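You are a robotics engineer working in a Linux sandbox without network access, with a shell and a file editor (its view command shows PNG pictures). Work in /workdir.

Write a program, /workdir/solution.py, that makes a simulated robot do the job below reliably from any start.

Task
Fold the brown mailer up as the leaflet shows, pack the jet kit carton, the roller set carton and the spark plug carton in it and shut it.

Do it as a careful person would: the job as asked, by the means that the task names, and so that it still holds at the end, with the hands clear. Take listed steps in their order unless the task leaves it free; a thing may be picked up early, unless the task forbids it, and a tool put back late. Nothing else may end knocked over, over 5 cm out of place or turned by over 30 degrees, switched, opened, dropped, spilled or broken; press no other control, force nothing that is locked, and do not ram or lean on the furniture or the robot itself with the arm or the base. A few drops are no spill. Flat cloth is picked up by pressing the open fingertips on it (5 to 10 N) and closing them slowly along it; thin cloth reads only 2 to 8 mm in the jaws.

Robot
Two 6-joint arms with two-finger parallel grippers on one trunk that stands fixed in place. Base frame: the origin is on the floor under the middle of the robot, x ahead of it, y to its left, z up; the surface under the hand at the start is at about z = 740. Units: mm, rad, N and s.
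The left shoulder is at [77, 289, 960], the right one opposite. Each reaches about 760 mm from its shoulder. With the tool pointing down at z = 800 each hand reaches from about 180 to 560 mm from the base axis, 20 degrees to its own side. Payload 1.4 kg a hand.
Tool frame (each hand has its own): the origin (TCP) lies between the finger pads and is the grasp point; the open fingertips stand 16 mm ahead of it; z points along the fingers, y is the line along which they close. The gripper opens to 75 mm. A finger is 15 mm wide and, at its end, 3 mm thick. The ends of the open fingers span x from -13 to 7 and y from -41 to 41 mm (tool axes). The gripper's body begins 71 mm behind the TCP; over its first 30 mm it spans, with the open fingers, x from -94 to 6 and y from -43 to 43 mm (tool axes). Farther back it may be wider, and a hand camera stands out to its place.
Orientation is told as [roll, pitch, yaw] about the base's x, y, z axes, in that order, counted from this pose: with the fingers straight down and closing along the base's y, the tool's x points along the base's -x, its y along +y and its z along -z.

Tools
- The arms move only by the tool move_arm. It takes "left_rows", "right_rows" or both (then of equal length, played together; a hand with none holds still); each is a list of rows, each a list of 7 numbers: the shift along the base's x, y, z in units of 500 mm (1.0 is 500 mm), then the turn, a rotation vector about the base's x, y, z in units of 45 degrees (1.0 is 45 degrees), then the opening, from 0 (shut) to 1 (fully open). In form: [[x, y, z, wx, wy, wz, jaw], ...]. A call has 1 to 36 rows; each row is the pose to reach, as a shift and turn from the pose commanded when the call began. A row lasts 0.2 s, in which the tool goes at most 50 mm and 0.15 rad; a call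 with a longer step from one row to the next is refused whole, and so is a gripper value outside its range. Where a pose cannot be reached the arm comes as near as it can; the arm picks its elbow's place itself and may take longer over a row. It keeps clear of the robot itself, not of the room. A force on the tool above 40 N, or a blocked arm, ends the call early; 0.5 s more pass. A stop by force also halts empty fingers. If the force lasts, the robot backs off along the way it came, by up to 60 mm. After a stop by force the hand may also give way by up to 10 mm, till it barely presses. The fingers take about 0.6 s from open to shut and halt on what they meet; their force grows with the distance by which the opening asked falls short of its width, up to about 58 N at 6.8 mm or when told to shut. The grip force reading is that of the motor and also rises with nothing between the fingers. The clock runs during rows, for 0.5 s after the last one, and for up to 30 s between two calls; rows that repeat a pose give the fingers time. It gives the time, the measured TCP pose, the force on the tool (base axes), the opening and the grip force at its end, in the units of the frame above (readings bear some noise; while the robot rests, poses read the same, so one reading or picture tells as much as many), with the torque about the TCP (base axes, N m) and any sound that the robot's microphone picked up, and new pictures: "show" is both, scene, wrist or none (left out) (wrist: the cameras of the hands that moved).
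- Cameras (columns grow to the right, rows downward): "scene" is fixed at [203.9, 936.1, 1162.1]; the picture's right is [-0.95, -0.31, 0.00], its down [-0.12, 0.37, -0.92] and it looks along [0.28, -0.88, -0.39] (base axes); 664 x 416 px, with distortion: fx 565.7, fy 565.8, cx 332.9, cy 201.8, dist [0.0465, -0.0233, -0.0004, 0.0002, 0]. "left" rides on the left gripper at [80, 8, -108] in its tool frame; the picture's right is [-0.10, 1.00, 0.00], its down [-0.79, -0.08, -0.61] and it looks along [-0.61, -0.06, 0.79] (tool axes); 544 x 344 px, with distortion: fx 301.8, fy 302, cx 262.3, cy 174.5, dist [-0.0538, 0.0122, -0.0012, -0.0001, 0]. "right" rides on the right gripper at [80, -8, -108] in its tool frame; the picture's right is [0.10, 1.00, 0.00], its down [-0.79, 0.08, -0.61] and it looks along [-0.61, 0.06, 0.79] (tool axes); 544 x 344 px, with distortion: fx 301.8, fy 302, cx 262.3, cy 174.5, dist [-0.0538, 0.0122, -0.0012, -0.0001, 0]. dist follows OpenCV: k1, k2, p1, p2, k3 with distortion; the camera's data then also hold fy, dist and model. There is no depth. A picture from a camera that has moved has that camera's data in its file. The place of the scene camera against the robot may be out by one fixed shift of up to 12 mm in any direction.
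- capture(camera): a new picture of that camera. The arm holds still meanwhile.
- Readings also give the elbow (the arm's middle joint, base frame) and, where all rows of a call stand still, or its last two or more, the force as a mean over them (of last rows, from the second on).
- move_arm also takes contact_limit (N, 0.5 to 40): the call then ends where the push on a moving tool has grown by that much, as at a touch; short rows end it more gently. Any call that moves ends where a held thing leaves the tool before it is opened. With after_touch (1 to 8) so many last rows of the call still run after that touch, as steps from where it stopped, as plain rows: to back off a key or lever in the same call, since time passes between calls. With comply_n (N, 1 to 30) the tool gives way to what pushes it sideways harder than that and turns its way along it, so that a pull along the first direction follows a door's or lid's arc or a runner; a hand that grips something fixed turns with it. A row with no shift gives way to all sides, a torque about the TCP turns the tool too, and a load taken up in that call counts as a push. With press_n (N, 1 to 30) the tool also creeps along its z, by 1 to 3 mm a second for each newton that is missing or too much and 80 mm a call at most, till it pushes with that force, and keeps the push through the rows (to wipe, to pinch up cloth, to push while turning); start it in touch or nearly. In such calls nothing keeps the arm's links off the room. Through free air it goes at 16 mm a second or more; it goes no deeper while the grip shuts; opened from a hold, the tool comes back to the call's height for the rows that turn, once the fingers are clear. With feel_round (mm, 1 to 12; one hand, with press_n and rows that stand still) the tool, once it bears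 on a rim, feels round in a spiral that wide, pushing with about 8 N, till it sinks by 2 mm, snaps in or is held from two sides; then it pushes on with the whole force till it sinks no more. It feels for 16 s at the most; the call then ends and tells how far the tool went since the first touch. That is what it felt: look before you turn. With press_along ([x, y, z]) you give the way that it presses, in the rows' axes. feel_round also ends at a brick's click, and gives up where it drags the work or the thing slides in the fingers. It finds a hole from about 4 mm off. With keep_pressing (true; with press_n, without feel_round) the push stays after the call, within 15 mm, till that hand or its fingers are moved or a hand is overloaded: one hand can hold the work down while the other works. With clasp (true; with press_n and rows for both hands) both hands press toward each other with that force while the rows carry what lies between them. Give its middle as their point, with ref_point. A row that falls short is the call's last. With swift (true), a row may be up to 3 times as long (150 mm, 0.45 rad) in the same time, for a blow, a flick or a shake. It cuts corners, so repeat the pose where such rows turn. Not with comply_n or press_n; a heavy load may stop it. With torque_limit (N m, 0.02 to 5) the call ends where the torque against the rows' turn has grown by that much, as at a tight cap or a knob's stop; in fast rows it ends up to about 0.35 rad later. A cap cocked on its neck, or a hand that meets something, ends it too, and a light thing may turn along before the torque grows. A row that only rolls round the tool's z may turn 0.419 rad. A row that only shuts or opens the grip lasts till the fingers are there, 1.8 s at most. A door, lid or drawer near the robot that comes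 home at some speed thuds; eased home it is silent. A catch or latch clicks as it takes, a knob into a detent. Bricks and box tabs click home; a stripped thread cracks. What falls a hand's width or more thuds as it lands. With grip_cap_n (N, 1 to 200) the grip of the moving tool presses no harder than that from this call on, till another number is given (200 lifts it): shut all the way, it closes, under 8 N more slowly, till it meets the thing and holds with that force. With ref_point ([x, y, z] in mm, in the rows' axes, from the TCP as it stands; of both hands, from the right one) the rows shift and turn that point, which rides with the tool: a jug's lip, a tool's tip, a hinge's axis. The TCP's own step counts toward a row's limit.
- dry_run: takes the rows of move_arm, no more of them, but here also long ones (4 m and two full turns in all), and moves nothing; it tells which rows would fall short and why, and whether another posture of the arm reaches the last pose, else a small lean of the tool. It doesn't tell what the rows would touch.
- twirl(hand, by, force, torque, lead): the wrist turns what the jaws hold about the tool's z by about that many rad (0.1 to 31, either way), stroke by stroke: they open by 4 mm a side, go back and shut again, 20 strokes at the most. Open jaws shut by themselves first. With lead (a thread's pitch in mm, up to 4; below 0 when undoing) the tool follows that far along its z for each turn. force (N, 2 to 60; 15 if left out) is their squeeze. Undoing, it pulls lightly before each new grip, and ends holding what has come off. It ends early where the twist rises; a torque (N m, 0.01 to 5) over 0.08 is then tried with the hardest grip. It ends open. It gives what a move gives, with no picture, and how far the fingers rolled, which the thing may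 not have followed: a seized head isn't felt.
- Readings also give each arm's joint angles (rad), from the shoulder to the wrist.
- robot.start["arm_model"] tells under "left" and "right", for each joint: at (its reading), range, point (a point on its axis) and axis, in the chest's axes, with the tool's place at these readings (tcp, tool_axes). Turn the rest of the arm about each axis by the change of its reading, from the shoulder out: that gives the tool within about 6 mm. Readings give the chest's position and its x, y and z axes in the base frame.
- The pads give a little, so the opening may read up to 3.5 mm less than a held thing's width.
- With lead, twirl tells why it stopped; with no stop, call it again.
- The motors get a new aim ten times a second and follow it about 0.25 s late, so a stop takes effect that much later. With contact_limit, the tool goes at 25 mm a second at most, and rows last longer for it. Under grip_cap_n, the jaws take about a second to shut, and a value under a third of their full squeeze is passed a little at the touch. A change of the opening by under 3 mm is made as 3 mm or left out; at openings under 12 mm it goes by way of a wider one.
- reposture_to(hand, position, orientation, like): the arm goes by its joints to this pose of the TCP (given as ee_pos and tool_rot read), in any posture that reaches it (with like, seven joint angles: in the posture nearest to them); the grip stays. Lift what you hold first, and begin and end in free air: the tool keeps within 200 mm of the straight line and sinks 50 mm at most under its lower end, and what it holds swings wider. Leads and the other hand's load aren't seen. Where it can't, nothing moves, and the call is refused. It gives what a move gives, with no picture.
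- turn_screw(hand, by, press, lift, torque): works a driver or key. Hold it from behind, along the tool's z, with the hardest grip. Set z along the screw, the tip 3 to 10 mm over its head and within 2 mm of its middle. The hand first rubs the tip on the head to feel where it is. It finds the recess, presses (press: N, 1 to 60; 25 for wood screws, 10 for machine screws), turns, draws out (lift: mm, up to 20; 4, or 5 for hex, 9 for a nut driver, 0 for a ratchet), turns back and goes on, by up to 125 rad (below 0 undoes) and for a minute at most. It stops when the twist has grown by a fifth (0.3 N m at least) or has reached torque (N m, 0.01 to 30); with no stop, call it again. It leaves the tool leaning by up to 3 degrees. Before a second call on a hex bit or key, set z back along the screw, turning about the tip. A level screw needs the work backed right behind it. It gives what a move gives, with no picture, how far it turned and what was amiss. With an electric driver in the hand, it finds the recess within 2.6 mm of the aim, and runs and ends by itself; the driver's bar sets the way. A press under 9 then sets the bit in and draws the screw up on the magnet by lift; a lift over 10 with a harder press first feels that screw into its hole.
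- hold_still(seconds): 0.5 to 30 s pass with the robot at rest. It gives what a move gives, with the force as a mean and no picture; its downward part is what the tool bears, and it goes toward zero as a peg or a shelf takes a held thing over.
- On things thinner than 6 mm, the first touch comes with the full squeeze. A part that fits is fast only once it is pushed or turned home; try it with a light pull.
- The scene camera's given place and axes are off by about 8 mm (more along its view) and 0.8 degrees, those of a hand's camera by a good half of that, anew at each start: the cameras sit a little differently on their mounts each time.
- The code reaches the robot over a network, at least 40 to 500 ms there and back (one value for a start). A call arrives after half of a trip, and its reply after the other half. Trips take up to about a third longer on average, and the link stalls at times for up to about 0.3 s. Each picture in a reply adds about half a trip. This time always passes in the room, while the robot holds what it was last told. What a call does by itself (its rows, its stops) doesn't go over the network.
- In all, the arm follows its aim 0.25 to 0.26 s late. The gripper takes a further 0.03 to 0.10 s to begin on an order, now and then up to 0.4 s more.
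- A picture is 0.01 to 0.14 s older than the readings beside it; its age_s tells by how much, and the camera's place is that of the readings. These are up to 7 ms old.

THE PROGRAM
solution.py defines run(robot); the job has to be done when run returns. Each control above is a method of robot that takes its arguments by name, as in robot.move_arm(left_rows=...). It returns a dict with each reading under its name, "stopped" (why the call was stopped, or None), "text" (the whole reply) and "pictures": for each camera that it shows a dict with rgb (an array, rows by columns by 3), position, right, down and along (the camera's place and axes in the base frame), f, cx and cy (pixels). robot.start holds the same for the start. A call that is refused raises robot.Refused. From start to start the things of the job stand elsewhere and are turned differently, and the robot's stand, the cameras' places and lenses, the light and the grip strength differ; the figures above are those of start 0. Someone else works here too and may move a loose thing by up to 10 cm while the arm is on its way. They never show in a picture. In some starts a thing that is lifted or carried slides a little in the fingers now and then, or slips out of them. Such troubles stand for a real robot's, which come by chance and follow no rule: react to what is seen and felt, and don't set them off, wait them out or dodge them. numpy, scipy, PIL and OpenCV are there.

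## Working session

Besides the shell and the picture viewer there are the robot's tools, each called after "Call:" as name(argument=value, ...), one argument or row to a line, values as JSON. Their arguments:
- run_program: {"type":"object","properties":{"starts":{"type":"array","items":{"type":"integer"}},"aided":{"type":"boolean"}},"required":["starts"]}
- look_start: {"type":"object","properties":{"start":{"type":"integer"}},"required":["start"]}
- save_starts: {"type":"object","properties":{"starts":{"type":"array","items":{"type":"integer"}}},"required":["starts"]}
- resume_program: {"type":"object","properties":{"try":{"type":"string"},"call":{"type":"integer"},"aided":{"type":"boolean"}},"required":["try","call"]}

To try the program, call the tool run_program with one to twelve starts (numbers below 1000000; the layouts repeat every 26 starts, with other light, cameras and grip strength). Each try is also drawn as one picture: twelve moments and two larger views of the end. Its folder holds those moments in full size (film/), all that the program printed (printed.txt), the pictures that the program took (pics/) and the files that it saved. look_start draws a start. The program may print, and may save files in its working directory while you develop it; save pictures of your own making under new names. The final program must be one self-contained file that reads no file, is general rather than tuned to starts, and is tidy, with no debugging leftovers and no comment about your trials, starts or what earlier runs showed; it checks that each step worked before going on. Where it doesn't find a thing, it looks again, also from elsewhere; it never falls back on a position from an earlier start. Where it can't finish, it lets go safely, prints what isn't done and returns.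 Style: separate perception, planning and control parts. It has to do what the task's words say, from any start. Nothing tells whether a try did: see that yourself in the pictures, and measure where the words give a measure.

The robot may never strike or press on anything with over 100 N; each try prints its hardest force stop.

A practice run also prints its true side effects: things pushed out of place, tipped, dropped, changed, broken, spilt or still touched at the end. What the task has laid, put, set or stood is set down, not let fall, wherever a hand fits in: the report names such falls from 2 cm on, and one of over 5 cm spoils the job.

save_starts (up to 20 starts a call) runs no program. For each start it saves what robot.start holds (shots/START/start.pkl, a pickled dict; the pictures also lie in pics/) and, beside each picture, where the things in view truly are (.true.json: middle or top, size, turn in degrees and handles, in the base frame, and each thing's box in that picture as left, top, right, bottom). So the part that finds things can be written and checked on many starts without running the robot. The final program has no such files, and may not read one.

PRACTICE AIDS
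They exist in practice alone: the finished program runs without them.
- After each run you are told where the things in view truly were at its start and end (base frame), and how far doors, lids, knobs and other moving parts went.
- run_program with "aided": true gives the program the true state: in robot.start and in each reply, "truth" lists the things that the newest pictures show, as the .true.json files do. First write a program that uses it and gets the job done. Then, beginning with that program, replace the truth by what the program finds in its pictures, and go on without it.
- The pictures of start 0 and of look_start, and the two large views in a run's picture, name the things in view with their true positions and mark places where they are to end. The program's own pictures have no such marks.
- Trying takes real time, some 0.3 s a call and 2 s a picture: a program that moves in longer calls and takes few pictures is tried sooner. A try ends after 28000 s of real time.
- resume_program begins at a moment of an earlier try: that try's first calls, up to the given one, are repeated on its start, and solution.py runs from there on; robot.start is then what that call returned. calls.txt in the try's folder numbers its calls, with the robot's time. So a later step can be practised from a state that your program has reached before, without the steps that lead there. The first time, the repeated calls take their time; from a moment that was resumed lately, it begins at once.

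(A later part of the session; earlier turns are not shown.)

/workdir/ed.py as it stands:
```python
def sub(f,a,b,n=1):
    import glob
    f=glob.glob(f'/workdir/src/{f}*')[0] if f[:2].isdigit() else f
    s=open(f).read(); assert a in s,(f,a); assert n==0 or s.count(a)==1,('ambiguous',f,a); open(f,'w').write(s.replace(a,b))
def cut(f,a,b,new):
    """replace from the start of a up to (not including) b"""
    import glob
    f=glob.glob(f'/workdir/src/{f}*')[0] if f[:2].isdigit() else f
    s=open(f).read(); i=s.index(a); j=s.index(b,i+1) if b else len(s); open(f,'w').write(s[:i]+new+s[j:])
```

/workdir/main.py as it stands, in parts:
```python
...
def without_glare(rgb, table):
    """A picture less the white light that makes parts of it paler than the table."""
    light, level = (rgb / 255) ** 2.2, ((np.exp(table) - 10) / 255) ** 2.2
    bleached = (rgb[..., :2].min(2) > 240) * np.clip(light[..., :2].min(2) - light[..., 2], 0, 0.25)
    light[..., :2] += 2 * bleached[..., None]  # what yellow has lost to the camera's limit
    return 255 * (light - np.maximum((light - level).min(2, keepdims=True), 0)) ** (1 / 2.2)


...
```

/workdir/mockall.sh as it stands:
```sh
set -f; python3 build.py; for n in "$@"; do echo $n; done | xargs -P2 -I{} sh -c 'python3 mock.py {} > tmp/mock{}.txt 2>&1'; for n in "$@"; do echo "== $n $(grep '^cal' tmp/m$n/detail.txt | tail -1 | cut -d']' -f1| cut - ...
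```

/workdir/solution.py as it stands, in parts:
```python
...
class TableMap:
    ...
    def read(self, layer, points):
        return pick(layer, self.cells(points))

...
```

View /workdir/tmp/a.png

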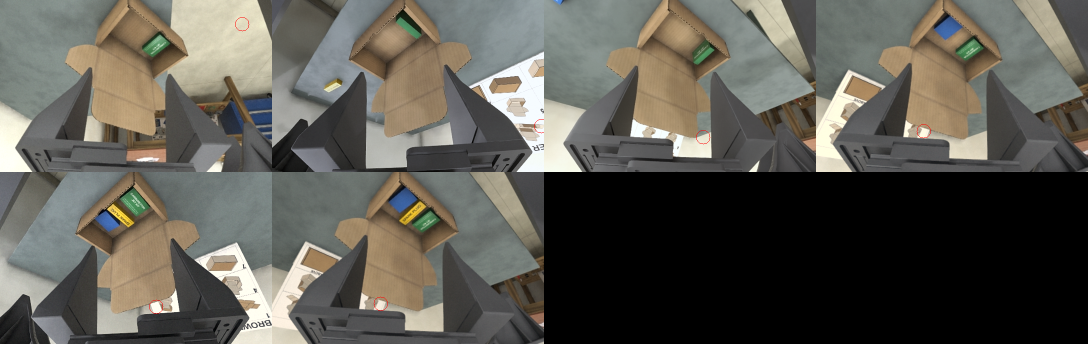

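```bash
cd /workdir && cat > tmp/e.py <<'E'
from ed import *
sub('35','rgb[..., :2].min(2) > 240','rgb[..., :2].min(2) > 225')
E
PYTHONPATH=. python3 tmp/e.py
SKIP='crease_front_ear\|views_from' sh mockall.sh 0 3 5 23; cat mock.py | head -70; awk 'length>120' main.py; python3 -m pyflakes main.py 2>&1 | head; diff tmp/v2.py main.py
```

```text
== 0 [385.   17.9   0.  g3 ALL DONE
== 3 [384.9  -0.    0.  g5 ALL DONE
== 5 [389.7 -33.9   3.6 g5 ALL DONE crease_wing:2355 l ik -3 crease_wing:2358 l ik -3 crease_wing:2352 r ik -4
== 23 [384.5   0.1  -0.  g6 ALL DONE
"""kinematics-only stand-in that draws a flat blank and the cartons, fakes the folds and checks clearances: python3 mock.py START [UPTO]"""
import sys,pickle,os,json,copy
sys.path.insert(0,'/workdir')
import harness as H
from main import *
import main as M; del print
from scipy.spatial import ConvexHull,cKDTree
_S={}
def handpts(gap,h):
    k=(round(gap/5)*5,h)
    if k not in _S:
        cy=8*SIGN[h]; out=[]; rg=np.random.default_rng(0)
        for P in hand_shape(k[0])+[cuboid((-78,-10),(-34,34),(-101,-215)),cuboid((-10,85),(cy-6,cy+6),(-117,-128)),cuboid((72,102),(cy-14,cy+14),(-105,-136))]:
            out+=list(P)
            for t in ConvexHull(P).simplices:
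                a,b,c=P[t]; out+=list(rg.dirichlet([.5]*3,int(np.linalg.norm(np.cross(b-a,c-a))/120))@P[t])
        _S[k]=np.array(out)
    return _S[k]
EQ={n:ConvexHull(p.shape).equations for n,p in PANELS.items()}
class Mock:
    class Refused(Exception): pass
    def __init__(s,n):
        s.start=pickle.load(open(f'shots/{n}/start.pkl','rb')); s.r=dict(s.start); s.A={h:Arm(s.start,h) for h in HANDS}; s.c={h:a.read_pose(s.start) for h,a in s.A.items()}; s.n=0
        for a in s.A.values(): a.nominal.MARGIN=(0,0)
        T={t['name']:t for c in('scene','left','right') for t in json.load(open(f'shots/{n}/pics/000_{c}.true.json'))['things']}
        T.setdefault('spark plug carton',dict(centre=[330,-330],yaw=20)); T.setdefault('jet kit carton',dict(centre=[330,450],yaw=70)); m=T['brown mailer']; s.m=Mailer(vec(*m['centre'][:2],wrap(m['yaw']+90)))
        s.C={k:Carton(k,vec(*T[k+' carton']['centre'][:2],T[k+' carton']['yaw']),v.size,0.) for k,v in CARTONS.items()}; s.held={}; s.warn={}
        s.start['truth']=s.truth(); s.start['pictures']={c:s.capture(c)['pictures'][c] for c in CAMERAS}
    def truth(s):
        F=s.m.frames()
        return [dict(name='brown mailer',centre=[*s.m.pose[:2],741],yaw=s.m.pose[2]-90,tilt=s.m.tilt)]+[dict(name=n,now=a,pivot=F[n][0]@vec(*H.pivot(n),1.5)+F[n][1]) for n,a in s.m.angle.items() if n!='base']
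    def note(s,what,d):
        k=(H.where(),what); s.warn[k]=min(s.warn.get(k,99),round(d))
    def check(s,q,gap,moving):
        free=any(f.name=='swing' for f in H.traceback.extract_stack()); X={}
        for h,a in s.A.items():
            p,R=a.forward(q[h]); L=handpts(gap[h],h); X[h]=L@R.T+p
            if h not in moving: continue
            if a.trunk_clearance(q[h])<float(os.environ.get('TR',8)): s.note(h[0]+' trunk',a.trunk_clearance(q[h]))
            Y=X[h] if free else X[h][L[:,2]<-25]
            if free and Y[:,2].min()<TABLE+15: s.note(h[0]+' table',Y[:,2].min()-TABLE)
            if free:
                for n,(Q,t) in s.m.frames().items():
                    x=(Y-t)@Q; d=np.hypot(np.maximum((x[:,:2]@EQ[n][:,:2].T+EQ[n][:,2]).max(1),0),x[:,2]-1.5).min()-1.5
                    if d<12: s.note(h[0]+' '+n,d)
        d=arm_clearance(s.A["left"],q["left"],s.A["right"],q["right"])
        if d<12: s.note('arms',d)
    def move_arm(s,left_rows=None,right_rows=None,**kw):
        r=dict(s.r); r['text']=''; r['stopped']=None; s.n+=1; r['heard']='click' if kw.get('grip_cap_n')==5 else None; R_={h:w for h,w in(('left',left_rows),('right',right_rows)) if w}
        assert len({len(w) for w in R_.values()})==1; N=len(left_rows or right_rows); assert 1<=N<=36
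        q={h:np.array(r[h+'_joint angles'])[Arm.JOINTS] for h in HANDS}; gap={h:r[h+'_opening'] for h in HANDS}; c0=dict(s.c)
        for i in range(N):
            for h,rows in R_.items():
                w=rows[i]; p=c0[h][0]+500*np.array(w[:3]); R=rot(np.array(w[3:6])*np.pi/4)@c0[h][1]
                assert np.linalg.norm(p-s.c[h][0])<=50 and np.linalg.norm(rotvec(R@s.c[h][1].T))<=.15 and 0<=w[6]<=1
                q[h],e=s.A[h].nominal.descend(p,R,np.zeros(3),q[h]); s.c[h]=(p,R); gap[h]=75*w[6]
                if e>3: s.note(h[0]+' ROBOT-IK',-e)
            if i%2 or i==N-1: s.check({h:x+s.A[h].error(x) for h,x in q.items()},gap,R_)
        for h in R_:
            p,R=s.c[h]; r[h+'_ee_pos']=p; r[h+'_tool_rot']=Rotation.from_matrix(R@DOWNWARD).as_euler('xyz'); r[h+'_joint angles']=np.insert(q[h],2,0); tip=p+16*R[:,2]
            for k,c in s.C.items():
                if h not in s.held and gap[h]<1 and 'grip_cap_n' in kw and np.linalg.norm(tip-place(c.pose,6*UP))<30: s.held[h]=k
            if h in s.held:
                c=s.C[s.held[h]]; s.C[c.name]=c._replace(pose=vec(*tip[:2],np.degrees(np.arctan2(R[1,1],R[0,1]))-90))
                if gap[h]>c.size[1]: del s.held[h]
                else: gap[h]=c.size[1]-1
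            r[h+'_opening']=max(gap[h],2)
        r['time']+=.8+.2*N; r['truth']=s.truth(); s.r=r; return r
    def capture(s,camera):
        p=dict(s.start['pictures'][camera]); v=View(camera,dict(s.r,pictures={camera:p}))
python3.13: No module named pyflakes
416a417,423
>     def turned_like(self, other):
>         """The same carton, with that of its two yaws which is nearer to the other's."""
>         return self._replace(pose=np.r_[self.pose[:2], other.pose[2] + wrap(self.pose[2] - other.pose[2], 180)])
> 
>     def lies_at(self, other, tolerance):
>         return np.abs(self.turned_like(other).pose - other.pose).max() <= tolerance
> 
656c663
<     bleached = (rgb[..., :2].min(2) > 240) * np.clip(light[..., :2].min(2) - light[..., 2], 0, 0.25)
---
>     bleached = (rgb[..., :2].min(2) > 225) * np.clip(light[..., :2].min(2) - light[..., 2], 0, 0.25)
1022a1030,1032
>         lid = self.NAMES.index("lid")
>         if lid in self.moved and state[lid] > 75:  # its edges lie so near the walls' that refining mixes them up
>             state = self.scan(state, lid)
2123a2134,2140
>     def hover(self, hand, way):
>         """Brings the open hand just above a grip."""
>         self.scout.park([OTHER[hand]])
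>         self.motion.hands[hand].use(FINGERTIP)
>         self.motion.reach({hand: way.backed(30).shifted(0, 0, 70)})
>         self.motion.move({hand: [way.backed(10).shifted(0, 0, 40)]})
> 
2125c2142
<         """Takes a carton after a last close look at it."""
---
>         """Takes a carton after a last look at it: from close by, or failing that from higher up."""
2128,2131c2145
<         scout.park([OTHER[hand]])
<         motion.hands[hand].use(FINGERTIP)
<         motion.reach({hand: way.backed(30).shifted(0, 0, 70)})
<         motion.move({hand: [way.backed(10).shifted(0, 0, 40)]})
---
>         self.hover(hand, way)
2133,2135c2147
<         if seen:
<             seen.pose[2] = carton.pose[2] + wrap(seen.pose[2] - carton.pose[2], 180)
<         if not seen or np.abs(seen.pose - carton.pose).max() > 20:
---
>         if not seen or not seen.lies_at(carton, 20):
2137,2139c2149,2153
<             self.world.cartons[name] = seen or scout.search_carton(name)
<             raise Trouble(f"the {name} carton has moved")
<         self.world.cartons[name] = seen
---
>             self.world.cartons[name] = seen = seen or scout.search_carton(name)
>             if not seen.lies_at(carton, 12):
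>                 raise Trouble(f"the {name} carton has moved")
>             self.hover(hand, way)
>         self.world.cartons[name] = seen = seen.turned_like(carton)
2546c2560
<         if self.angle["lid"] + self.angle["back wall"] < 176:
---
>         if self.angle["lid"] + self.angle["back wall"] < 177.5:
```

```bash
cd /workdir && cat tmp/sol_logged.py; cat > tmp/sol_blind.py <<'E'
import sys
sys.path.insert(0,'/workdir')
import harness as H, main as M
_find=M.find_carton
def find(*a,**k):
    return None if sys._getframe(1).f_code.co_name=='pick_up' else _find(*a,**k)
M.find_carton=find
E
sed -n '/^def run/,$p' tmp/sol_logged.py >> tmp/sol_blind.py; echo ----; cat tmp/sol_blind.py; grep -n "find_carton\|pick_up" harness.py mock.py; tail -22 mock.py
```

```text
import sys; sys.path.insert(0,"/workdir")
from harness import *
def run(robot): drive(robot,aided=False)
----
import sys
sys.path.insert(0,'/workdir')
import harness as H, main as M
_find=M.find_carton
def find(*a,**k):
    return None if sys._getframe(1).f_code.co_name=='pick_up' else _find(*a,**k)
M.find_carton=find
def run(robot): drive(robot,aided=False)
harness.py:74:@patch(M.Packer,'pick_up')
fake(WallFolder,'start_front_wall',lambda:{'front wall':50,'back wall':13})
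fake(WallFolder,'crease_front_wall',lambda t:{'front wall':87})
fake(WallFolder,'crease_back_ear',lambda s,t:{s+' back ear':90})
fake(WallFolder,'crease_front_ear',lambda s,t:{s+' front ear':85})
fake(WallFolder,'turn_back_wall',lambda:{'back wall':min(88,m.m.angle['back wall']+61)})
fake(WallFolder,'trim_back_wall',lambda c:{'back wall':30 if c<-20 else 88})
fake(WallFolder,'start_side_wall',lambda s:{s+' outer wall':25})
fake(WallFolder,'roll_side_wall',lambda s,*a:{s+' outer wall':90,s+' wall top':90,s+' inner wall':90})
fake(LidCloser,'crease_tuck',lambda t:{'tuck':59})
fake(LidCloser,'crease_wing',lambda s,t:{s+' wing':95})
Skill.check_hold=lambda *a:None
fake(LidCloser,'crease_lid',lambda t:{'lid':15})
fake(Skill,'slide_box',lambda *a:setattr(m.m,'pose',H.OPT['job'].world.mailer.pose.copy()))
fake(LidCloser,'shut',lambda:{'tuck':89,'lid':91})
if __name__=='__main__':
    n=int(sys.argv[1]); Mock.edge={5:vec(.87,-.5,270),10:vec(.76,-.65,310),23:vec(.85,.52,150)}.get(n,Mock.edge)
    if os.environ.get('POSE'): M.working_pose=lambda *a:vec(*eval(os.environ['POSE']))
    m=Mock(n); os.makedirs(f'tmp/m{n}',exist_ok=True); os.chdir(f'tmp/m{n}'); os.system('rm -f *')
    H.drive(m,aided=True,upto=int(sys.argv[2]) if len(sys.argv)>2 else 99); os.system('rm -f *.pkl')
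    by={}
    for (w,what),d in m.warn.items(): by.setdefault(w,[]).append(f'{what} {d}')
    for w,x in by.items(): print(' ',w,'; '.join(x))
```

```bash
cd /workdir && cat > tmp/mockblind.py <<'E'
import sys,runpy
sys.path.insert(0,'/workdir')
exec(open('tmp/sol_blind.py').read())
sys.argv=['mock.py','3']; runpy.run_path('mock.py',run_name='__main__')
E
python3 tmp/mockblind.py 2>&1 | grep -v "crease_front_ear\|views_from" | tail -8 | cut -c1-200; cp tmp/sol_blind.py solution.py
```

```text
ALL DONE
t 1237.6000000000004 calls 674 cpu 45 MB 235
```

Call:
run_program(
  starts=[367,370,375,384],
  aided=true,
)

```text
start 367: the program crashed; ended at 0 s after 0 calls; force stops 0; side effects: none; picture: runs/075_start367/film.png
truly, at the start (base frame, mm): brown mailer middle [340.0, -64.0, 741.0], turned -94.0 degrees; jet kit carton middle [442.0, 251.0, 748.0], turned 175.0 degrees; brown mailer inside top [344.0, -65.0, 743.0], turned -94.0 degrees; roller set carton middle [390.0, -433.0, 749.0], turned 145.0 degrees; spark plug carton middle [246.0, -427.0, 750.0], turned -69.0 degrees; brown mailer left front ear middle [252.0, 69.0, 741.0], turned to -0.0 degrees (shut 90.0, open 0.0); brown mailer right inner wall middle [327.0, -283.0, 741.0], turned to 0.0 degrees (shut 90.0, open 0.0); brown mailer right wall top middle [329.0, -244.0, 741.0], turned to 0.0 degrees (shut 90.0, open 0.0); brown mailer left outer wall middle [349.0, 75.0, 741.0], turned to 0.0 degrees (shut 90.0, open 0.0); brown mailer front wall middle [243.0, -58.0, 741.0], turned to 0.0 degrees (shut 90.0, open 0.0); brown mailer left wall top middle [351.0, 115.0, 741.0], turned to 0.0 degrees (shut 90.0, open 0.0); brown mailer right outer wall middle [331.0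, -204.0, 741.0], turned to 0.0 degrees (shut 90.0, open 0.0); brown mailer left inner wall middle [354.0, 154.0, 741.0], turned to 0.0 degrees (shut 90.0, open 0.0); brown mailer right back ear middle [429.0, -198.0, 741.0], turned to 0.0 degrees (shut 90.0, open 0.0); brown mailer right front ear middle [236.0, -186.0, 741.0], turned to -0.0 degrees (shut 90.0, open 0.0); brown mailer left back ear middle [445.0, 57.0, 741.0], turned to 0.0 degrees (shut 90.0, open 0.0)
truly, at the end (base frame, mm): brown mailer middle [340.0, -64.0, 741.0], turned -94.0 degrees; jet kit carton middle [442.0, 251.0, 748.0], turned 175.0 degrees; brown mailer inside top [344.0, -65.0, 743.0], turned -94.0 degrees; roller set carton middle [390.0, -433.0, 749.0], turned 145.0 degrees; spark plug carton middle [246.0, -427.0, 750.0], turned -69.0 degrees; brown mailer left front ear middle [252.0, 69.0, 741.0], turned to -0.0 degrees (shut 90.0, open 0.0); brown mailer right inner wall middle [327.0, -283.0, 741.0], turned to 0.0 degrees (shut 90.0, open 0.0); brown mailer right wall top middle [329.0, -244.0, 741.0], turned to 0.0 degrees (shut 90.0, open 0.0); brown mailer left outer wall middle [349.0, 75.0, 741.0], turned to 0.0 degrees (shut 90.0, open 0.0); brown mailer front wall middle [243.0, -58.0, 741.0], turned to 0.0 degrees (shut 90.0, open 0.0); brown mailer left wall top middle [351.0, 115.0, 741.0], turned to 0.0 degrees (shut 90.0, open 0.0); brown mailer right outer wall middle [331.0, -204.0, 741.0], turned to 0.0 degrees (shut 90.0, open 0.0); brown mailer left inner wall middle [354.0, 154.0, 741.0], turned to 0.0 degrees (shut 90.0, open 0.0); brown mailer right back ear middle [429.0, -198.0, 741.0], turned to 0.0 degrees (shut 90.0, open 0.0); brown mailer right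 front ear middle [236.0, -186.0, 741.0], turned to -0.0 degrees (shut 90.0, open 0.0); brown mailer left back ear middle [445.0, 57.0, 741.0], turned to 0.0 degrees (shut 90.0, open 0.0)
truly, parts that move: brown mailer left front ear turns from 90 (shut) to 0 (open) degrees: -0 at the start, -0 to -0 on the way, -0 at the end; brown mailer right inner wall turns from 90 (shut) to 0 (open) degrees: 0 at the start, 0 to 0 on the way, 0 at the end; brown mailer right wall top turns from 90 (shut) to 0 (open) degrees: 0 at the start, 0 to 0 on the way, 0 at the end; brown mailer left outer wall turns from 90 (shut) to 0 (open) degrees: 0 at the start, 0 to 0 on the way, 0 at the end; brown mailer front wall turns from 90 (shut) to 0 (open) degrees: 0 at the start, 0 to 0 on the way, 0 at the end; brown mailer left wall top turns from 90 (shut) to 0 (open) degrees: 0 at the start, 0 to 0 on the way, 0 at the end; brown mailer right outer wall turns from 90 (shut) to 0 (open) degrees: 0 at the start, 0 to 0 on the way, 0 at the end; brown mailer left inner wall turns from 90 (shut) to 0 (open) degrees: 0 at the start, 0 to 0 on the way, 0 at the end
Traceback (most recent call last):
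  File "solution.py", line 8, in run
    def run(robot): drive(robot,aided=False)
                    ^^^^^
NameError: name 'drive' is not defined

start 370: the program crashed; ended at 0 s after 0 calls; force stops 0; side effects: none; picture: runs/075_start370/film.png
truly, at the start (base frame, mm): brown mailer middle [373.0, 85.0, 741.0], turned -98.0 degrees; jet kit carton middle [424.0, 412.0, 748.0], turned 46.0 degrees; brown mailer inside top [377.0, 85.0, 743.0], turned -98.0 degrees; roller set carton middle [499.0, -298.0, 749.0], turned 95.0 degrees; spark plug carton middle [353.0, -313.0, 750.0], turned 102.0 degrees; brown mailer front wall middle [276.0, 98.0, 741.0], turned to 0.0 degrees (shut 90.0, open 0.0); brown mailer right inner wall middle [344.0, -132.0, 741.0], turned to 0.0 degrees (shut 90.0, open 0.0); brown mailer right wall top middle [349.0, -93.0, 741.0], turned to 0.0 degrees (shut 90.0, open 0.0); brown mailer right outer wall middle [355.0, -53.0, 741.0], turned to 0.0 degrees (shut 90.0, open 0.0); brown mailer left front ear middle [295.0, 225.0, 741.0], turned to -0.0 degrees (shut 90.0, open 0.0); brown mailer right front ear middle [260.0, -28.0, 741.0], turned to -0.0 degrees (shut 90.0, open 0.0); brown mailer left outer wall middle [392.0, 224.0, 741.0], turned to 0.0 degrees (shut 90.0, open 0.0); brown mailer back wall middle [471.0, 72.0, 741.0], turned to -0.0 degrees (shut 90.0, open 0.0); brown mailer right back ear middle [452.0, -54.0, 741.0], turned to 0.0 degrees (shut 90.0, open 0.0); brown mailer left wall top middle [397.0, 264.0, 741.0], turned to 0.0 degrees (shut 90.0, open 0.0); brown mailer left back ear middle [486.0, 199.0, 741.0], turned to 0.0 degrees (shut 90.0, open 0.0)
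truly, at the end (base frame, mm): brown mailer middle [373.0, 85.0, 741.0], turned -98.0 degrees; jet kit carton middle [424.0, 412.0, 748.0], turned 46.0 degrees; brown mailer inside top [377.0, 85.0, 743.0], turned -98.0 degrees; roller set carton middle [499.0, -298.0, 749.0], turned 95.0 degrees; spark plug carton middle [353.0, -313.0, 750.0], turned 102.0 degrees; brown mailer front wall middle [276.0, 98.0, 741.0], turned to 0.0 degrees (shut 90.0, open 0.0); brown mailer right inner wall middle [344.0, -132.0, 741.0], turned to 0.0 degrees (shut 90.0, open 0.0); brown mailer right wall top middle [349.0, -93.0, 741.0], turned to 0.0 degrees (shut 90.0, open 0.0); brown mailer right outer wall middle [355.0, -53.0, 741.0], turned to 0.0 degrees (shut 90.0, open 0.0); brown mailer left front ear middle [295.0, 225.0, 741.0], turned to -0.0 degrees (shut 90.0, open 0.0); brown mailer right front ear middle [260.0, -28.0, 741.0], turned to -0.0 degrees (shut 90.0, open 0.0); brown mailer left outer wall middle [392.0, 224.0, 741.0], turned to 0.0 degrees (shut 90.0, open 0.0); brown mailer back wall middle [471.0, 72.0, 741.0], turned to -0.0 degrees (shut 90.0, open 0.0); brown mailer right back ear middle [452.0, -54.0, 741.0], turned to 0.0 degrees (shut 90.0, open 0.0); brown mailer left wall top middle [397.0, 264.0, 741.0], turned to 0.0 degrees (shut 90.0, open 0.0); brown mailer left back ear middle [486.0, 199.0, 741.0], turned to 0.0 degrees (shut 90.0, open 0.0)
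truly, parts that move: brown mailer front wall turns from 90 (shut) to 0 (open) degrees: 0 at the start, 0 to 0 on the way, 0 at the end; brown mailer right inner wall turns from 90 (shut) to 0 (open) degrees: 0 at the start, 0 to 0 on the way, 0 at the end; brown mailer right wall top turns from 90 (shut) to 0 (open) degrees: 0 at the start, 0 to 0 on the way, 0 at the end; brown mailer right outer wall turns from 90 (shut) to 0 (open) degrees: 0 at the start, 0 to 0 on the way, 0 at the end; brown mailer left front ear turns from 90 (shut) to 0 (open) degrees: -0 at the start, -0 to -0 on the way, -0 at the end; brown mailer right front ear turns from 90 (shut) to 0 (open) degrees: -0 at the start, -0 to -0 on the way, -0 at the end; brown mailer left outer wall turns from 90 (shut) to 0 (open) degrees: 0 at the start, 0 to 0 on the way, 0 at the end; brown mailer back wall turns from 90 (shut) to 0 (open) degrees: -0 at the start, -0 to -0 on the way, -0 at the end
Traceback (most recent call last):
  File "solution.py", line 8, in run
    def run(robot): drive(robot,aided=False)
                    ^^^^^
NameError: name 'drive' is not defined

start 375: the program crashed; ended at 0 s after 0 calls; force stops 0; side effects: none; picture: runs/075_start375/film.png
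truly, at the start (base frame, mm): brown mailer middle [351.0, 20.0, 741.0], turned -118.0 degrees; jet kit carton middle [415.0, 333.0, 748.0], turned 96.0 degrees; brown mailer inside top [354.0, 18.0, 743.0], turned -118.0 degrees; roller set carton middle [379.0, -321.0, 749.0], turned -178.0 degrees; brown mailer right wall top middle [265.0, -138.0, 741.0], turned to 0.0 degrees (shut 90.0, open 0.0); brown mailer right inner wall middle [246.0, -172.0, 741.0], turned to 0.0 degrees (shut 90.0, open 0.0); brown mailer right outer wall middle [284.0, -103.0, 741.0], turned to 0.0 degrees (shut 90.0, open 0.0); brown mailer right back ear middle [375.0, -138.0, 741.0], turned to 0.0 degrees (shut 90.0, open 0.0); brown mailer right front ear middle [205.0, -46.0, 741.0], turned to -0.0 degrees (shut 90.0, open 0.0); brown mailer right lid wing middle [465.0, -177.0, 741.0], turned to 0.0 degrees (shut 90.0, open 0.0); brown mailer back wall middle [437.0, -26.0, 741.0], turned to -0.0 degrees (shut 90.0, open 0.0); brown mailer front wall middle [265.0, 67.0, 741.0], turned to 0.0 degrees (shut 90.0, open 0.0); brown mailer left inner wall middle [455.0, 213.0, 741.0], turned to 0.0 degrees (shut 90.0, open 0.0); brown mailer lid middle [522.0, -72.0, 741.0], turned to -0.0 degrees (shut 90.0, open 0.0); brown mailer left front ear middle [326.0, 179.0, 741.0], turned to -0.0 degrees (shut 90.0, open 0.0); brown mailer left wall top middle [436.0, 179.0, 741.0], turned to 0.0 degrees (shut 90.0, open 0.0)
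truly, at the end (base frame, mm): brown mailer middle [351.0, 20.0, 741.0], turned -118.0 degrees; jet kit carton middle [415.0, 333.0, 748.0], turned 96.0 degrees; brown mailer inside top [354.0, 18.0, 743.0], turned -118.0 degrees; roller set carton middle [379.0, -321.0, 749.0], turned -178.0 degrees; brown mailer right wall top middle [265.0, -138.0, 741.0], turned to 0.0 degrees (shut 90.0, open 0.0); brown mailer right inner wall middle [246.0, -172.0, 741.0], turned to 0.0 degrees (shut 90.0, open 0.0); brown mailer right outer wall middle [284.0, -103.0, 741.0], turned to 0.0 degrees (shut 90.0, open 0.0); brown mailer right back ear middle [375.0, -138.0, 741.0], turned to 0.0 degrees (shut 90.0, open 0.0); brown mailer right front ear middle [205.0, -46.0, 741.0], turned to -0.0 degrees (shut 90.0, open 0.0); brown mailer right lid wing middle [465.0, -177.0, 741.0], turned to 0.0 degrees (shut 90.0, open 0.0); brown mailer back wall middle [437.0, -26.0, 741.0], turned to -0.0 degrees (shut 90.0, open 0.0); brown mailer front wall middle [265.0, 67.0, 741.0], turned to 0.0 degrees (shut 90.0, open 0.0); brown mailer left inner wall middle [455.0, 213.0, 741.0], turned to 0.0 degrees (shut 90.0, open 0.0); brown mailer lid middle [522.0, -72.0, 741.0], turned to -0.0 degrees (shut 90.0, open 0.0); brown mailer left front ear middle [326.0, 179.0, 741.0], turned to -0.0 degrees (shut 90.0, open 0.0); brown mailer left wall top middle [436.0, 179.0, 741.0], turned to 0.0 degrees (shut 90.0, open 0.0)
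truly, parts that move: brown mailer right wall top turns from 90 (shut) to 0 (open) degrees: 0 at the start, 0 to 0 on the way, 0 at the end; brown mailer right inner wall turns from 90 (shut) to 0 (open) degrees: 0 at the start, 0 to 0 on the way, 0 at the end; brown mailer right outer wall turns from 90 (shut) to 0 (open) degrees: 0 at the start, 0 to 0 on the way, 0 at the end; brown mailer right back ear turns from 90 (shut) to 0 (open) degrees: 0 at the start, 0 to 0 on the way, 0 at the end; brown mailer right front ear turns from 90 (shut) to 0 (open) degrees: -0 at the start, -0 to -0 on the way, -0 at the end; brown mailer right lid wing turns from 90 (shut) to 0 (open) degrees: 0 at the start, 0 to 0 on the way, 0 at the end; brown mailer back wall turns from 90 (shut) to 0 (open) degrees: -0 at the start, -0 to -0 on the way, -0 at the end; brown mailer front wall turns from 90 (shut) to 0 (open) degrees: 0 at the start, 0 to 0 on the way, 0 at the end
Traceback (most recent call last):
  File "solution.py", line 8, in run
    def run(robot): drive(robot,aided=False)
                    ^^^^^
NameError: name 'drive' is not defined

start 384: the program crashed; ended at 0 s after 0 calls; force stops 0; side effects: none; picture: runs/075_start384/film.png
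truly, at the start (base frame, mm): brown mailer middle [341.0, -22.0, 741.0], turned -76.0 degrees; jet kit carton middle [339.0, 283.0, 748.0], turned -114.0 degrees; brown mailer inside top [344.0, -21.0, 743.0], turned -76.0 degrees; roller set carton middle [414.0, -410.0, 749.0], turned 117.0 degrees; spark plug carton middle [322.0, -420.0, 750.0], turned -60.0 degrees; brown mailer left front ear middle [217.0, 79.0, 741.0], turned to -0.0 degrees (shut 90.0, open 0.0); brown mailer right inner wall middle [392.0, -235.0, 741.0], turned to 0.0 degrees (shut 90.0, open 0.0); brown mailer front wall middle [246.0, -45.0, 741.0], turned to 0.0 degrees (shut 90.0, open 0.0); brown mailer left outer wall middle [308.0, 114.0, 741.0], turned to 0.0 degrees (shut 90.0, open 0.0); brown mailer right wall top middle [383.0, -197.0, 741.0], turned to 0.0 degrees (shut 90.0, open 0.0); brown mailer left wall top middle [298.0, 153.0, 741.0], turned to 0.0 degrees (shut 90.0, open 0.0); brown mailer right outer wall middle [373.0, -158.0, 741.0], turned to 0.0 degrees (shut 90.0, open 0.0); brown mailer right front ear middle [276.0, -169.0, 741.0], turned to -0.0 degrees (shut 90.0, open 0.0); brown mailer left inner wall middle [289.0, 191.0, 741.0], turned to 0.0 degrees (shut 90.0, open 0.0); brown mailer left back ear middle [405.0, 125.0, 741.0], turned to 0.0 degrees (shut 90.0, open 0.0); brown mailer back wall middle [436.0, 1.0, 741.0], turned to -0.0 degrees (shut 90.0, open 0.0)
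truly, at the end (base frame, mm): brown mailer middle [341.0, -22.0, 741.0], turned -76.0 degrees; jet kit carton middle [339.0, 283.0, 748.0], turned -114.0 degrees; brown mailer inside top [344.0, -21.0, 743.0], turned -76.0 degrees; roller set carton middle [414.0, -410.0, 749.0], turned 117.0 degrees; spark plug carton middle [322.0, -420.0, 750.0], turned -60.0 degrees; brown mailer left front ear middle [217.0, 79.0, 741.0], turned to -0.0 degrees (shut 90.0, open 0.0); brown mailer right inner wall middle [392.0, -235.0, 741.0], turned to 0.0 degrees (shut 90.0, open 0.0); brown mailer front wall middle [246.0, -45.0, 741.0], turned to 0.0 degrees (shut 90.0, open 0.0); brown mailer left outer wall middle [308.0, 114.0, 741.0], turned to 0.0 degrees (shut 90.0, open 0.0); brown mailer right wall top middle [383.0, -197.0, 741.0], turned to 0.0 degrees (shut 90.0, open 0.0); brown mailer left wall top middle [298.0, 153.0, 741.0], turned to 0.0 degrees (shut 90.0, open 0.0); brown mailer right outer wall middle [373.0, -158.0, 741.0], turned to 0.0 degrees (shut 90.0, open 0.0); brown mailer right front ear middle [276.0, -169.0, 741.0], turned to -0.0 degrees (shut 90.0, open 0.0); brown mailer left inner wall middle [289.0, 191.0, 741.0], turned to 0.0 degrees (shut 90.0, open 0.0); brown mailer left back ear middle [405.0, 125.0, 741.0], turned to 0.0 degrees (shut 90.0, open 0.0); brown mailer back wall middle [436.0, 1.0, 741.0], turned to -0.0 degrees (shut 90.0, open 0.0)
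truly, parts that move: brown mailer left front ear turns from 90 (shut) to 0 (open) degrees: -0 at the start, -0 to -0 on the way, -0 at the end; brown mailer right inner wall turns from 90 (shut) to 0 (open) degrees: 0 at the start, 0 to 0 on the way, 0 at the end; brown mailer front wall turns from 90 (shut) to 0 (open) degrees: 0 at the start, 0 to 0 on the way, 0 at the end; brown mailer left outer wall turns from 90 (shut) to 0 (open) degrees: 0 at the start, 0 to 0 on the way, 0 at the end; brown mailer right wall top turns from 90 (shut) to 0 (open) degrees: 0 at the start, 0 to 0 on the way, 0 at the end; brown mailer left wall top turns from 90 (shut) to 0 (open) degrees: 0 at the start, 0 to 0 on the way, 0 at the end; brown mailer right outer wall turns from 90 (shut) to 0 (open) degrees: 0 at the start, 0 to 0 on the way, 0 at the end; brown mailer right front ear turns from 90 (shut) to 0 (open) degrees: -0 at the start, -0 to -0 on the way, -0 at the end
Traceback (most recent call last):
  File "solution.py", line 8, in run
    def run(robot): drive(robot,aided=False)
                    ^^^^^
NameError: name 'drive' is not defined
```

```bash
cd /workdir && sed -i 's/: drive(/: H.drive(/' tmp/sol_blind.py && cp tmp/sol_blind.py solution.py && python3 -c "
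import runpy; g=runpy.run_path('solution.py'); print(g['H'].drive, g['run'].__code__.co_names)"
```

```text
<function drive at 0x7fe2ecbd5300> ('H', 'drive')
```

Call:
run_program(
  starts=[367,375,384],
  aided=true,
)

```text
start 367: the program ran to its end; ended at 1084 s after 542 calls; force stops 0; side effects: none; picture: runs/076_start367/film.png
truly, at the start (base frame, mm): brown mailer middle [340.0, -64.0, 741.0], turned -94.0 degrees; jet kit carton middle [442.0, 251.0, 748.0], turned 175.0 degrees; brown mailer inside top [344.0, -65.0, 743.0], turned -94.0 degrees; roller set carton middle [390.0, -433.0, 749.0], turned 145.0 degrees; spark plug carton middle [246.0, -427.0, 750.0], turned -69.0 degrees; brown mailer left front ear middle [252.0, 69.0, 741.0], turned to -0.0 degrees (shut 90.0, open 0.0); brown mailer right inner wall middle [327.0, -283.0, 741.0], turned to 0.0 degrees (shut 90.0, open 0.0); brown mailer right wall top middle [329.0, -244.0, 741.0], turned to 0.0 degrees (shut 90.0, open 0.0); brown mailer left outer wall middle [349.0, 75.0, 741.0], turned to 0.0 degrees (shut 90.0, open 0.0); brown mailer front wall middle [243.0, -58.0, 741.0], turned to 0.0 degrees (shut 90.0, open 0.0); brown mailer left wall top middle [351.0, 115.0, 741.0], turned to 0.0 degrees (shut 90.0, open 0.0); brown mailer right outer wall middle [331.0, -204.0, 741.0], turned to 0.0 degrees (shut 90.0, open 0.0); brown mailer left inner wall middle [354.0, 154.0, 741.0], turned to 0.0 degrees (shut 90.0, open 0.0); brown mailer right back ear middle [429.0, -198.0, 741.0], turned to 0.0 degrees (shut 90.0, open 0.0); brown mailer right front ear middle [236.0, -186.0, 741.0], turned to -0.0 degrees (shut 90.0, open 0.0); brown mailer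 left back ear middle [445.0, 57.0, 741.0], turned to 0.0 degrees (shut 90.0, open 0.0)
truly, at the end (base frame, mm): brown mailer middle [373.0, 0.0, 741.0], turned -90.0 degrees; jet kit carton middle [374.0, 54.0, 751.0], turned 177.0 degrees; brown mailer inside top [377.0, 0.0, 743.0], turned -90.0 degrees; roller set carton middle [375.0, -52.0, 752.0], turned -177.0 degrees; spark plug carton middle [246.0, -427.0, 750.0], turned -69.0 degrees; brown mailer left lid wing middle [436.0, 120.0, 875.0], turned to -0.0 degrees (shut 90.0, open 0.0); brown mailer left wall top middle [373.0, 101.0, 815.0], turned to 80.7 degrees (shut 90.0, open 0.0); brown mailer left front ear middle [339.0, 101.0, 777.0], turned to 89.6 degrees (shut 90.0, open 0.0); brown mailer left outer wall middle [373.0, 104.0, 778.0], turned to 89.7 degrees (shut 90.0, open 0.0); brown mailer left inner wall middle [373.0, 97.0, 780.0], turned to 98.6 degrees (shut 90.0, open 0.0); brown mailer tuck flap middle [438.0, 0.0, 967.0], turned to 0.1 degrees (shut 90.0, open 0.0); brown mailer right wall top middle [373.0, -100.0, 815.0], turned to 81.7 degrees (shut 90.0, open 0.0); brown mailer right outer wall middle [373.0, -103.0, 778.0], turned to 89.7 degrees (shut 90.0, open 0.0); brown mailer right lid wing middle [436.0, -119.0, 875.0], turned to -0.0 degrees (shut 90.0, open 0.0); brown mailer right inner wall middle [373.0, -96.0, 780.0], turned to 97.7 degrees (shut 90.0, open 0.0); brown mailer lid middle [436.0, 0.0, 874.0], turned to -0.2 degrees (shut 90.0, open 0.0)
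truly, parts that move: brown mailer left front ear turns from 90 (shut) to 0 (open) degrees: -0 at the start, -27.9 to 150 on the way, 89.6 at the end; brown mailer right inner wall turns from 90 (shut) to 0 (open) degrees: 0 at the start, 0 to 109.1 on the way, 97.7 at the end; brown mailer right wall top turns from 90 (shut) to 0 (open) degrees: 0 at the start, 0 to 99.2 on the way, 81.7 at the end; brown mailer left outer wall turns from 90 (shut) to 0 (open) degrees: 0 at the start, 0 to 90.3 on the way, 89.7 at the end; brown mailer front wall turns from 90 (shut) to 0 (open) degrees: 0 at the start, 0 to 147.2 on the way, 89.8 at the end; brown mailer left wall top turns from 90 (shut) to 0 (open) degrees: 0 at the start, 0 to 99.2 on the way, 80.7 at the end; brown mailer right outer wall turns from 90 (shut) to 0 (open) degrees: 0 at the start, 0 to 90.3 on the way, 89.7 at the end; brown mailer left inner wall turns from 90 (shut) to 0 (open) degrees: 0 at the start, 0 to 110.5 on the way, 98.6 at the end
TROUBLE 12 pack the spark plug carton a pose is out of reach
t 1084.4 calls 542 cpu 126 MB 231

start 375: the program ran to its end; ended at 1293 s after 610 calls; force stops 0; side effects: none; picture: runs/076_start375/film.png
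truly, at the start (base frame, mm): brown mailer middle [351.0, 20.0, 741.0], turned -118.0 degrees; jet kit carton middle [415.0, 333.0, 748.0], turned 96.0 degrees; brown mailer inside top [354.0, 18.0, 743.0], turned -118.0 degrees; roller set carton middle [379.0, -321.0, 749.0], turned -178.0 degrees; brown mailer right wall top middle [265.0, -138.0, 741.0], turned to 0.0 degrees (shut 90.0, open 0.0); brown mailer right inner wall middle [246.0, -172.0, 741.0], turned to 0.0 degrees (shut 90.0, open 0.0); brown mailer right outer wall middle [284.0, -103.0, 741.0], turned to 0.0 degrees (shut 90.0, open 0.0); brown mailer right back ear middle [375.0, -138.0, 741.0], turned to 0.0 degrees (shut 90.0, open 0.0); brown mailer right front ear middle [205.0, -46.0, 741.0], turned to -0.0 degrees (shut 90.0, open 0.0); brown mailer right lid wing middle [465.0, -177.0, 741.0], turned to 0.0 degrees (shut 90.0, open 0.0); brown mailer back wall middle [437.0, -26.0, 741.0], turned to -0.0 degrees (shut 90.0, open 0.0); brown mailer front wall middle [265.0, 67.0, 741.0], turned to 0.0 degrees (shut 90.0, open 0.0); brown mailer left inner wall middle [455.0, 213.0, 741.0], turned to 0.0 degrees (shut 90.0, open 0.0); brown mailer lid middle [522.0, -72.0, 741.0], turned to -0.0 degrees (shut 90.0, open 0.0); brown mailer left front ear middle [326.0, 179.0, 741.0], turned to -0.0 degrees (shut 90.0, open 0.0); brown mailer left wall top middle [436.0, 179.0, 741.0], turned to 0.0 degrees (shut 90.0, open 0.0)
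truly, at the end (base frame, mm): brown mailer left wall top middle [364.0, 100.0, 815.0], turned to 81.3 degrees (shut 90.0, open 0.0); brown mailer right wall top middle [365.0, -100.0, 815.0], turned to 80.9 degrees (shut 90.0, open 0.0); brown mailer left front ear middle [329.0, 100.0, 777.0], turned to 89.6 degrees (shut 90.0, open 0.0); brown mailer left outer wall middle [364.0, 103.0, 778.0], turned to 89.7 degrees (shut 90.0, open 0.0); brown mailer left inner wall middle [364.0, 96.0, 780.0], turned to 98.0 degrees (shut 90.0, open 0.0); brown mailer right outer wall middle [365.0, -104.0, 778.0], turned to 89.7 degrees (shut 90.0, open 0.0); brown mailer left lid wing middle [365.0, 88.0, 785.0], turned to 98.4 degrees (shut 90.0, open 0.0); brown mailer right inner wall middle [365.0, -97.0, 780.0], turned to 98.5 degrees (shut 90.0, open 0.0); brown mailer right lid wing middle [366.0, -89.0, 785.0], turned to 96.0 degrees (shut 90.0, open 0.0); brown mailer lid middle [365.0, 0.0, 812.0], turned to 91.2 degrees (shut 90.0, open 0.0); brown mailer front wall middle [302.0, -1.0, 778.0], turned to 89.3 degrees (shut 90.0, open 0.0); brown mailer tuck flap middle [305.0, -1.0, 777.0], turned to 88.4 degrees (shut 90.0, open 0.0); brown mailer back wall middle [425.0, 0.0, 778.0], turned to 91.0 degrees (shut 90.0, open 0.0)
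truly, parts that move: brown mailer right wall top turns from 90 (shut) to 0 (open) degrees: 0 at the start, 0 to 99.3 on the way, 80.9 at the end; brown mailer right inner wall turns from 90 (shut) to 0 (open) degrees: 0 at the start, 0 to 110 on the way, 98.5 at the end; brown mailer right outer wall turns from 90 (shut) to 0 (open) degrees: 0 at the start, 0 to 90.4 on the way, 89.7 at the end; brown mailer right back ear turns from 90 (shut) to 0 (open) degrees: 0 at the start, 0 to 163.8 on the way, 89.6 at the end; brown mailer right front ear turns from 90 (shut) to 0 (open) degrees: -0 at the start, -27.9 to 149.1 on the way, 89.6 at the end; brown mailer right lid wing turns from 90 (shut) to 0 (open) degrees: 0 at the start, 0 to 164.1 on the way, 96 at the end; brown mailer back wall turns from 90 (shut) to 0 (open) degrees: -0 at the start, -0 to 91.1 on the way, 91 at the end; brown mailer front wall turns from 90 (shut) to 0 (open) degrees: 0 at the start, 0 to 147 on the way, 89.3 at the end
ALL DONE
t 1292.9 calls 610 cpu 76 MB 251

start 384: the program ran to its end; ended at 1112 s after 553 calls; force stops 0; side effects: none; picture: runs/076_start384/film.png
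truly, at the start (base frame, mm): brown mailer middle [341.0, -22.0, 741.0], turned -76.0 degrees; jet kit carton middle [339.0, 283.0, 748.0], turned -114.0 degrees; brown mailer inside top [344.0, -21.0, 743.0], turned -76.0 degrees; roller set carton middle [414.0, -410.0, 749.0], turned 117.0 degrees; spark plug carton middle [322.0, -420.0, 750.0], turned -60.0 degrees; brown mailer left front ear middle [217.0, 79.0, 741.0], turned to -0.0 degrees (shut 90.0, open 0.0); brown mailer right inner wall middle [392.0, -235.0, 741.0], turned to 0.0 degrees (shut 90.0, open 0.0); brown mailer front wall middle [246.0, -45.0, 741.0], turned to 0.0 degrees (shut 90.0, open 0.0); brown mailer left outer wall middle [308.0, 114.0, 741.0], turned to 0.0 degrees (shut 90.0, open 0.0); brown mailer right wall top middle [383.0, -197.0, 741.0], turned to 0.0 degrees (shut 90.0, open 0.0); brown mailer left wall top middle [298.0, 153.0, 741.0], turned to 0.0 degrees (shut 90.0, open 0.0); brown mailer right outer wall middle [373.0, -158.0, 741.0], turned to 0.0 degrees (shut 90.0, open 0.0); brown mailer right front ear middle [276.0, -169.0, 741.0], turned to -0.0 degrees (shut 90.0, open 0.0); brown mailer left inner wall middle [289.0, 191.0, 741.0], turned to 0.0 degrees (shut 90.0, open 0.0); brown mailer left back ear middle [405.0, 125.0, 741.0], turned to 0.0 degrees (shut 90.0, open 0.0); brown mailer back wall middle [436.0, 1.0, 741.0], turned to -0.0 degrees (shut 90.0, open 0.0)
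truly, at the end (base frame, mm): brown mailer left wall top middle [366.0, 100.0, 815.0], turned to 81.7 degrees (shut 90.0, open 0.0); brown mailer right wall top middle [369.0, -100.0, 815.0], turned to 81.3 degrees (shut 90.0, open 0.0); brown mailer left front ear middle [331.0, 99.0, 777.0], turned to 89.6 degrees (shut 90.0, open 0.0); brown mailer left outer wall middle [366.0, 103.0, 778.0], turned to 89.7 degrees (shut 90.0, open 0.0); brown mailer right outer wall middle [369.0, -104.0, 778.0], turned to 89.7 degrees (shut 90.0, open 0.0); brown mailer left inner wall middle [366.0, 96.0, 780.0], turned to 97.6 degrees (shut 90.0, open 0.0); brown mailer left lid wing middle [367.0, 88.0, 785.0], turned to 97.8 degrees (shut 90.0, open 0.0); brown mailer right inner wall middle [368.0, -97.0, 780.0], turned to 98.1 degrees (shut 90.0, open 0.0); brown mailer right lid wing middle [370.0, -89.0, 785.0], turned to 97.6 degrees (shut 90.0, open 0.0); brown mailer lid middle [367.0, 0.0, 812.0], turned to 91.2 degrees (shut 90.0, open 0.0); brown mailer front wall middle [305.0, -1.0, 778.0], turned to 89.3 degrees (shut 90.0, open 0.0); brown mailer tuck flap middle [308.0, -1.0, 777.0], turned to 88.5 degrees (shut 90.0, open 0.0); brown mailer back wall middle [428.0, 1.0, 778.0], turned to 91.0 degrees (shut 90.0, open 0.0)
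truly, parts that move: brown mailer left front ear turns from 90 (shut) to 0 (open) degrees: -0 at the start, -27.9 to 149.1 on the way, 89.6 at the end; brown mailer right inner wall turns from 90 (shut) to 0 (open) degrees: 0 at the start, 0 to 108.2 on the way, 98.1 at the end; brown mailer front wall turns from 90 (shut) to 0 (open) degrees: 0 at the start, 0 to 147 on the way, 89.3 at the end; brown mailer left outer wall turns from 90 (shut) to 0 (open) degrees: 0 at the start, 0 to 90.4 on the way, 89.7 at the end; brown mailer right wall top turns from 90 (shut) to 0 (open) degrees: 0 at the start, 0 to 99.1 on the way, 81.3 at the end; brown mailer left wall top turns from 90 (shut) to 0 (open) degrees: 0 at the start, 0 to 99.4 on the way, 81.7 at the end; brown mailer right outer wall turns from 90 (shut) to 0 (open) degrees: 0 at the start, 0 to 90.4 on the way, 89.7 at the end; brown mailer right front ear turns from 90 (shut) to 0 (open) degrees: -0 at the start, -27.9 to 151.3 on the way, 89.6 at the end
ALL DONE
t 1111.9 calls 553 cpu 80 MB 250
```

```bash
cd /workdir && cp tmp/v2.py solution.py && grep -n "spark" runs/076_start367/detail.txt | head -5 | cut -c1-200; tail -42 runs/076_start367/detail.txt | cut -c1-260 | awk '!s[substr($0,1,60)]++' | tail -30; grep -n "def trunk_clearance" -A14 src/20_arm.py; grep -n "TRUNK" src/10_head.py src/20_arm.py; grep -n "def clearances" -A14 src/50_plan.py
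```

```text
62:# 12 pack the spark plug carton call 402 t None
66:grip spark plug Grip(hand='right', turn=180, pitch=30, offset=np.float64(0.0)) 45.5
67:Trying again to pack the spark plug carton: a pose is out of reach.
73:grip spark plug Grip(hand='right', turn=180, pitch=30, offset=np.float64(0.0)) 45.5
74:Trying again to pack the spark plug carton: a pose is out of reach.
    OPT['step']=name; say('#',i,name,'call',spy.calls,'t',spy.last.get('time')); job.attempt(name,step)
                                                                                 ~~~~~~~~~~~^^^^^^^^^^^
  File "/workdir/main.py", line 2569, in attempt
    return step()
  File "/workdir/main.py", line 2529, in pack
    self.packer.pack(name)
    ~~~~~~~~~~~~~~~~^^^^^^
  File "/workdir/main.py", line 2226, in pack
    self.set_aside(name, [footprint(self.world.mailer.pose)])
    ~~~~~~~~~~~~~~^^^^^^^^^^^^^^^^^^^^^^^^^^^^^^^^^^^^^^^^^^^
  File "/workdir/main.py", line 2214, in set_aside
    self.pick_up(name, grip)
    ~~~~~~~~~~~~^^^^^^^^^^^^
  File "/workdir/harness.py", line 29, in <lambda>
    old=getattr(cls,name,None); setattr(cls,name,lambda *a,**k:f(old,*a,**k))
  File "/workdir/harness.py", line 76, in _
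    try: old(s,name,grip)
         ~~~^^^^^^^^^^^^^
  File "/workdir/main.py", line 2155, in pick_up
    motion.move({hand: [way.shifted(0, 0, 28), way]}, step=14)
    ~~~~~~~~~~~^^^^^^^^^^^^^^^^^^^^^^^^^^^^^^^^^^^^^^^^^^^^^^^
  File "/workdir/main.py", line 1429, in move
    self.play({name: self.hands[name].follow(ways[name], step) for name in ways if ways[name]}, **options)
    ~~~~~~~~~^^^^^^^^^^^^^^^^^^^^^^^^^^^^^^^^^^^^^^^^^^^^^^^^^^^^^^^^^^^^^^^^^^^^^^^^^^^^^^^^^^^^^^^^^^^^^
  File "/workdir/harness.py", line 36, in _
    try: old(s,plans,**k)
  File "/workdir/main.py", line 1490, in play
    raise Trouble(stop or "a pose is out of reach")
main.Trouble: a pose is out of reach

153:    def trunk_clearance(self, q):
154-        """How far the hand is from where the robot would halt it to spare its trunk or upper arm."""
155-        position, tool, points, _ = self.nominal.chain(q - self.error(q - self.offset))
156-        centres = GUARDED[:, :3] @ tool.T + position
157-        beyond = np.abs(centres - TRUNK_LEVEL * UP) - TRUNK
158-        trunk = np.linalg.norm(np.maximum(beyond, 0), axis=1) + np.minimum(beyond.max(1), 0)
159-        upper_arm = np.r_[np.linspace(points[1], points[2], 12), [points[0], points[0] - 35 * UP]]
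160-        return (np.minimum(trunk, cdist(centres, upper_arm).min(1) - 47) - GUARDED[:, 3]).min()
161-
162-    def lowest(self, q):
163-        centres, radii = self.spheres(q)
164-        return (centres[:, 2] - radii).min() - TABLE
165-
166-
167-def arm_clearance(arm, q, other, other_q):
src/20_arm.py:5:TRUNK, TRUNK_LEVEL = vec(161, 431, 36), 826  # half the size of the shoulders' slab with its margin; its height
src/20_arm.py:100:        away = unit((target - np.clip(target, 25 - TRUNK, TRUNK - 25)) * [1, 1, 0])
src/20_arm.py:157:        beyond = np.abs(centres - TRUNK_LEVEL * UP) - TRUNK
15:    def clearances(self, arm, q, obstacles):
16-        """How far an arm is from the trunk's guard, the table, the obstacles and what stands on the table."""
17-        centres, radii = arm.spheres(q)
18-        room = self.table.read(self.table.room, centres) - radii if self.table else [99]
19-        return vec(arm.trunk_clearance(q) - 3, arm.lowest(q) - 15,
20-                   (cdist(centres, obstacles).min(1) - radii).min(), min(room))
21-
22-    def route(self, arms, start, end):
23-        """Joints of both arms to pass on the way from start to end, so as to keep clear of everything."""
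24-        obstacles = self.obstacles()
25-
26:        def clearances(both):
27-            own = [self.clearances(arm, q, obstacles) for arm, q in zip(arms, both)]
28-            return np.r_[own[0], own[1], arm_clearance(arms[0], both[0], arms[1], both[1])]
29-
30-        needed = np.minimum(np.minimum(clearances(start), clearances(end)) - 4, 12)
31-        low, high = np.swapaxes([arm.limits() for arm in arms], 0, 1)
32-        moving = np.abs(end - start).max(1, keepdims=True) > 0
33-        random, best = np.random.default_rng(0), (-np.inf, None)
34-        for spread in np.linspace(0, 0.6, 80):
35-            via = (start + end) / 2
36-            via = np.where(moving, np.clip(via + spread * random.normal(size=via.shape), low, high), via)
37-            margin = np.inf
38-            for both in np.r_[np.linspace(via, start, 7)[:-1], np.linspace(via, end, 7)[1:-1]]:
39-                if margin > best[0]:
40-                    margin = min(margin, (clearances(both) - needed).min())
```

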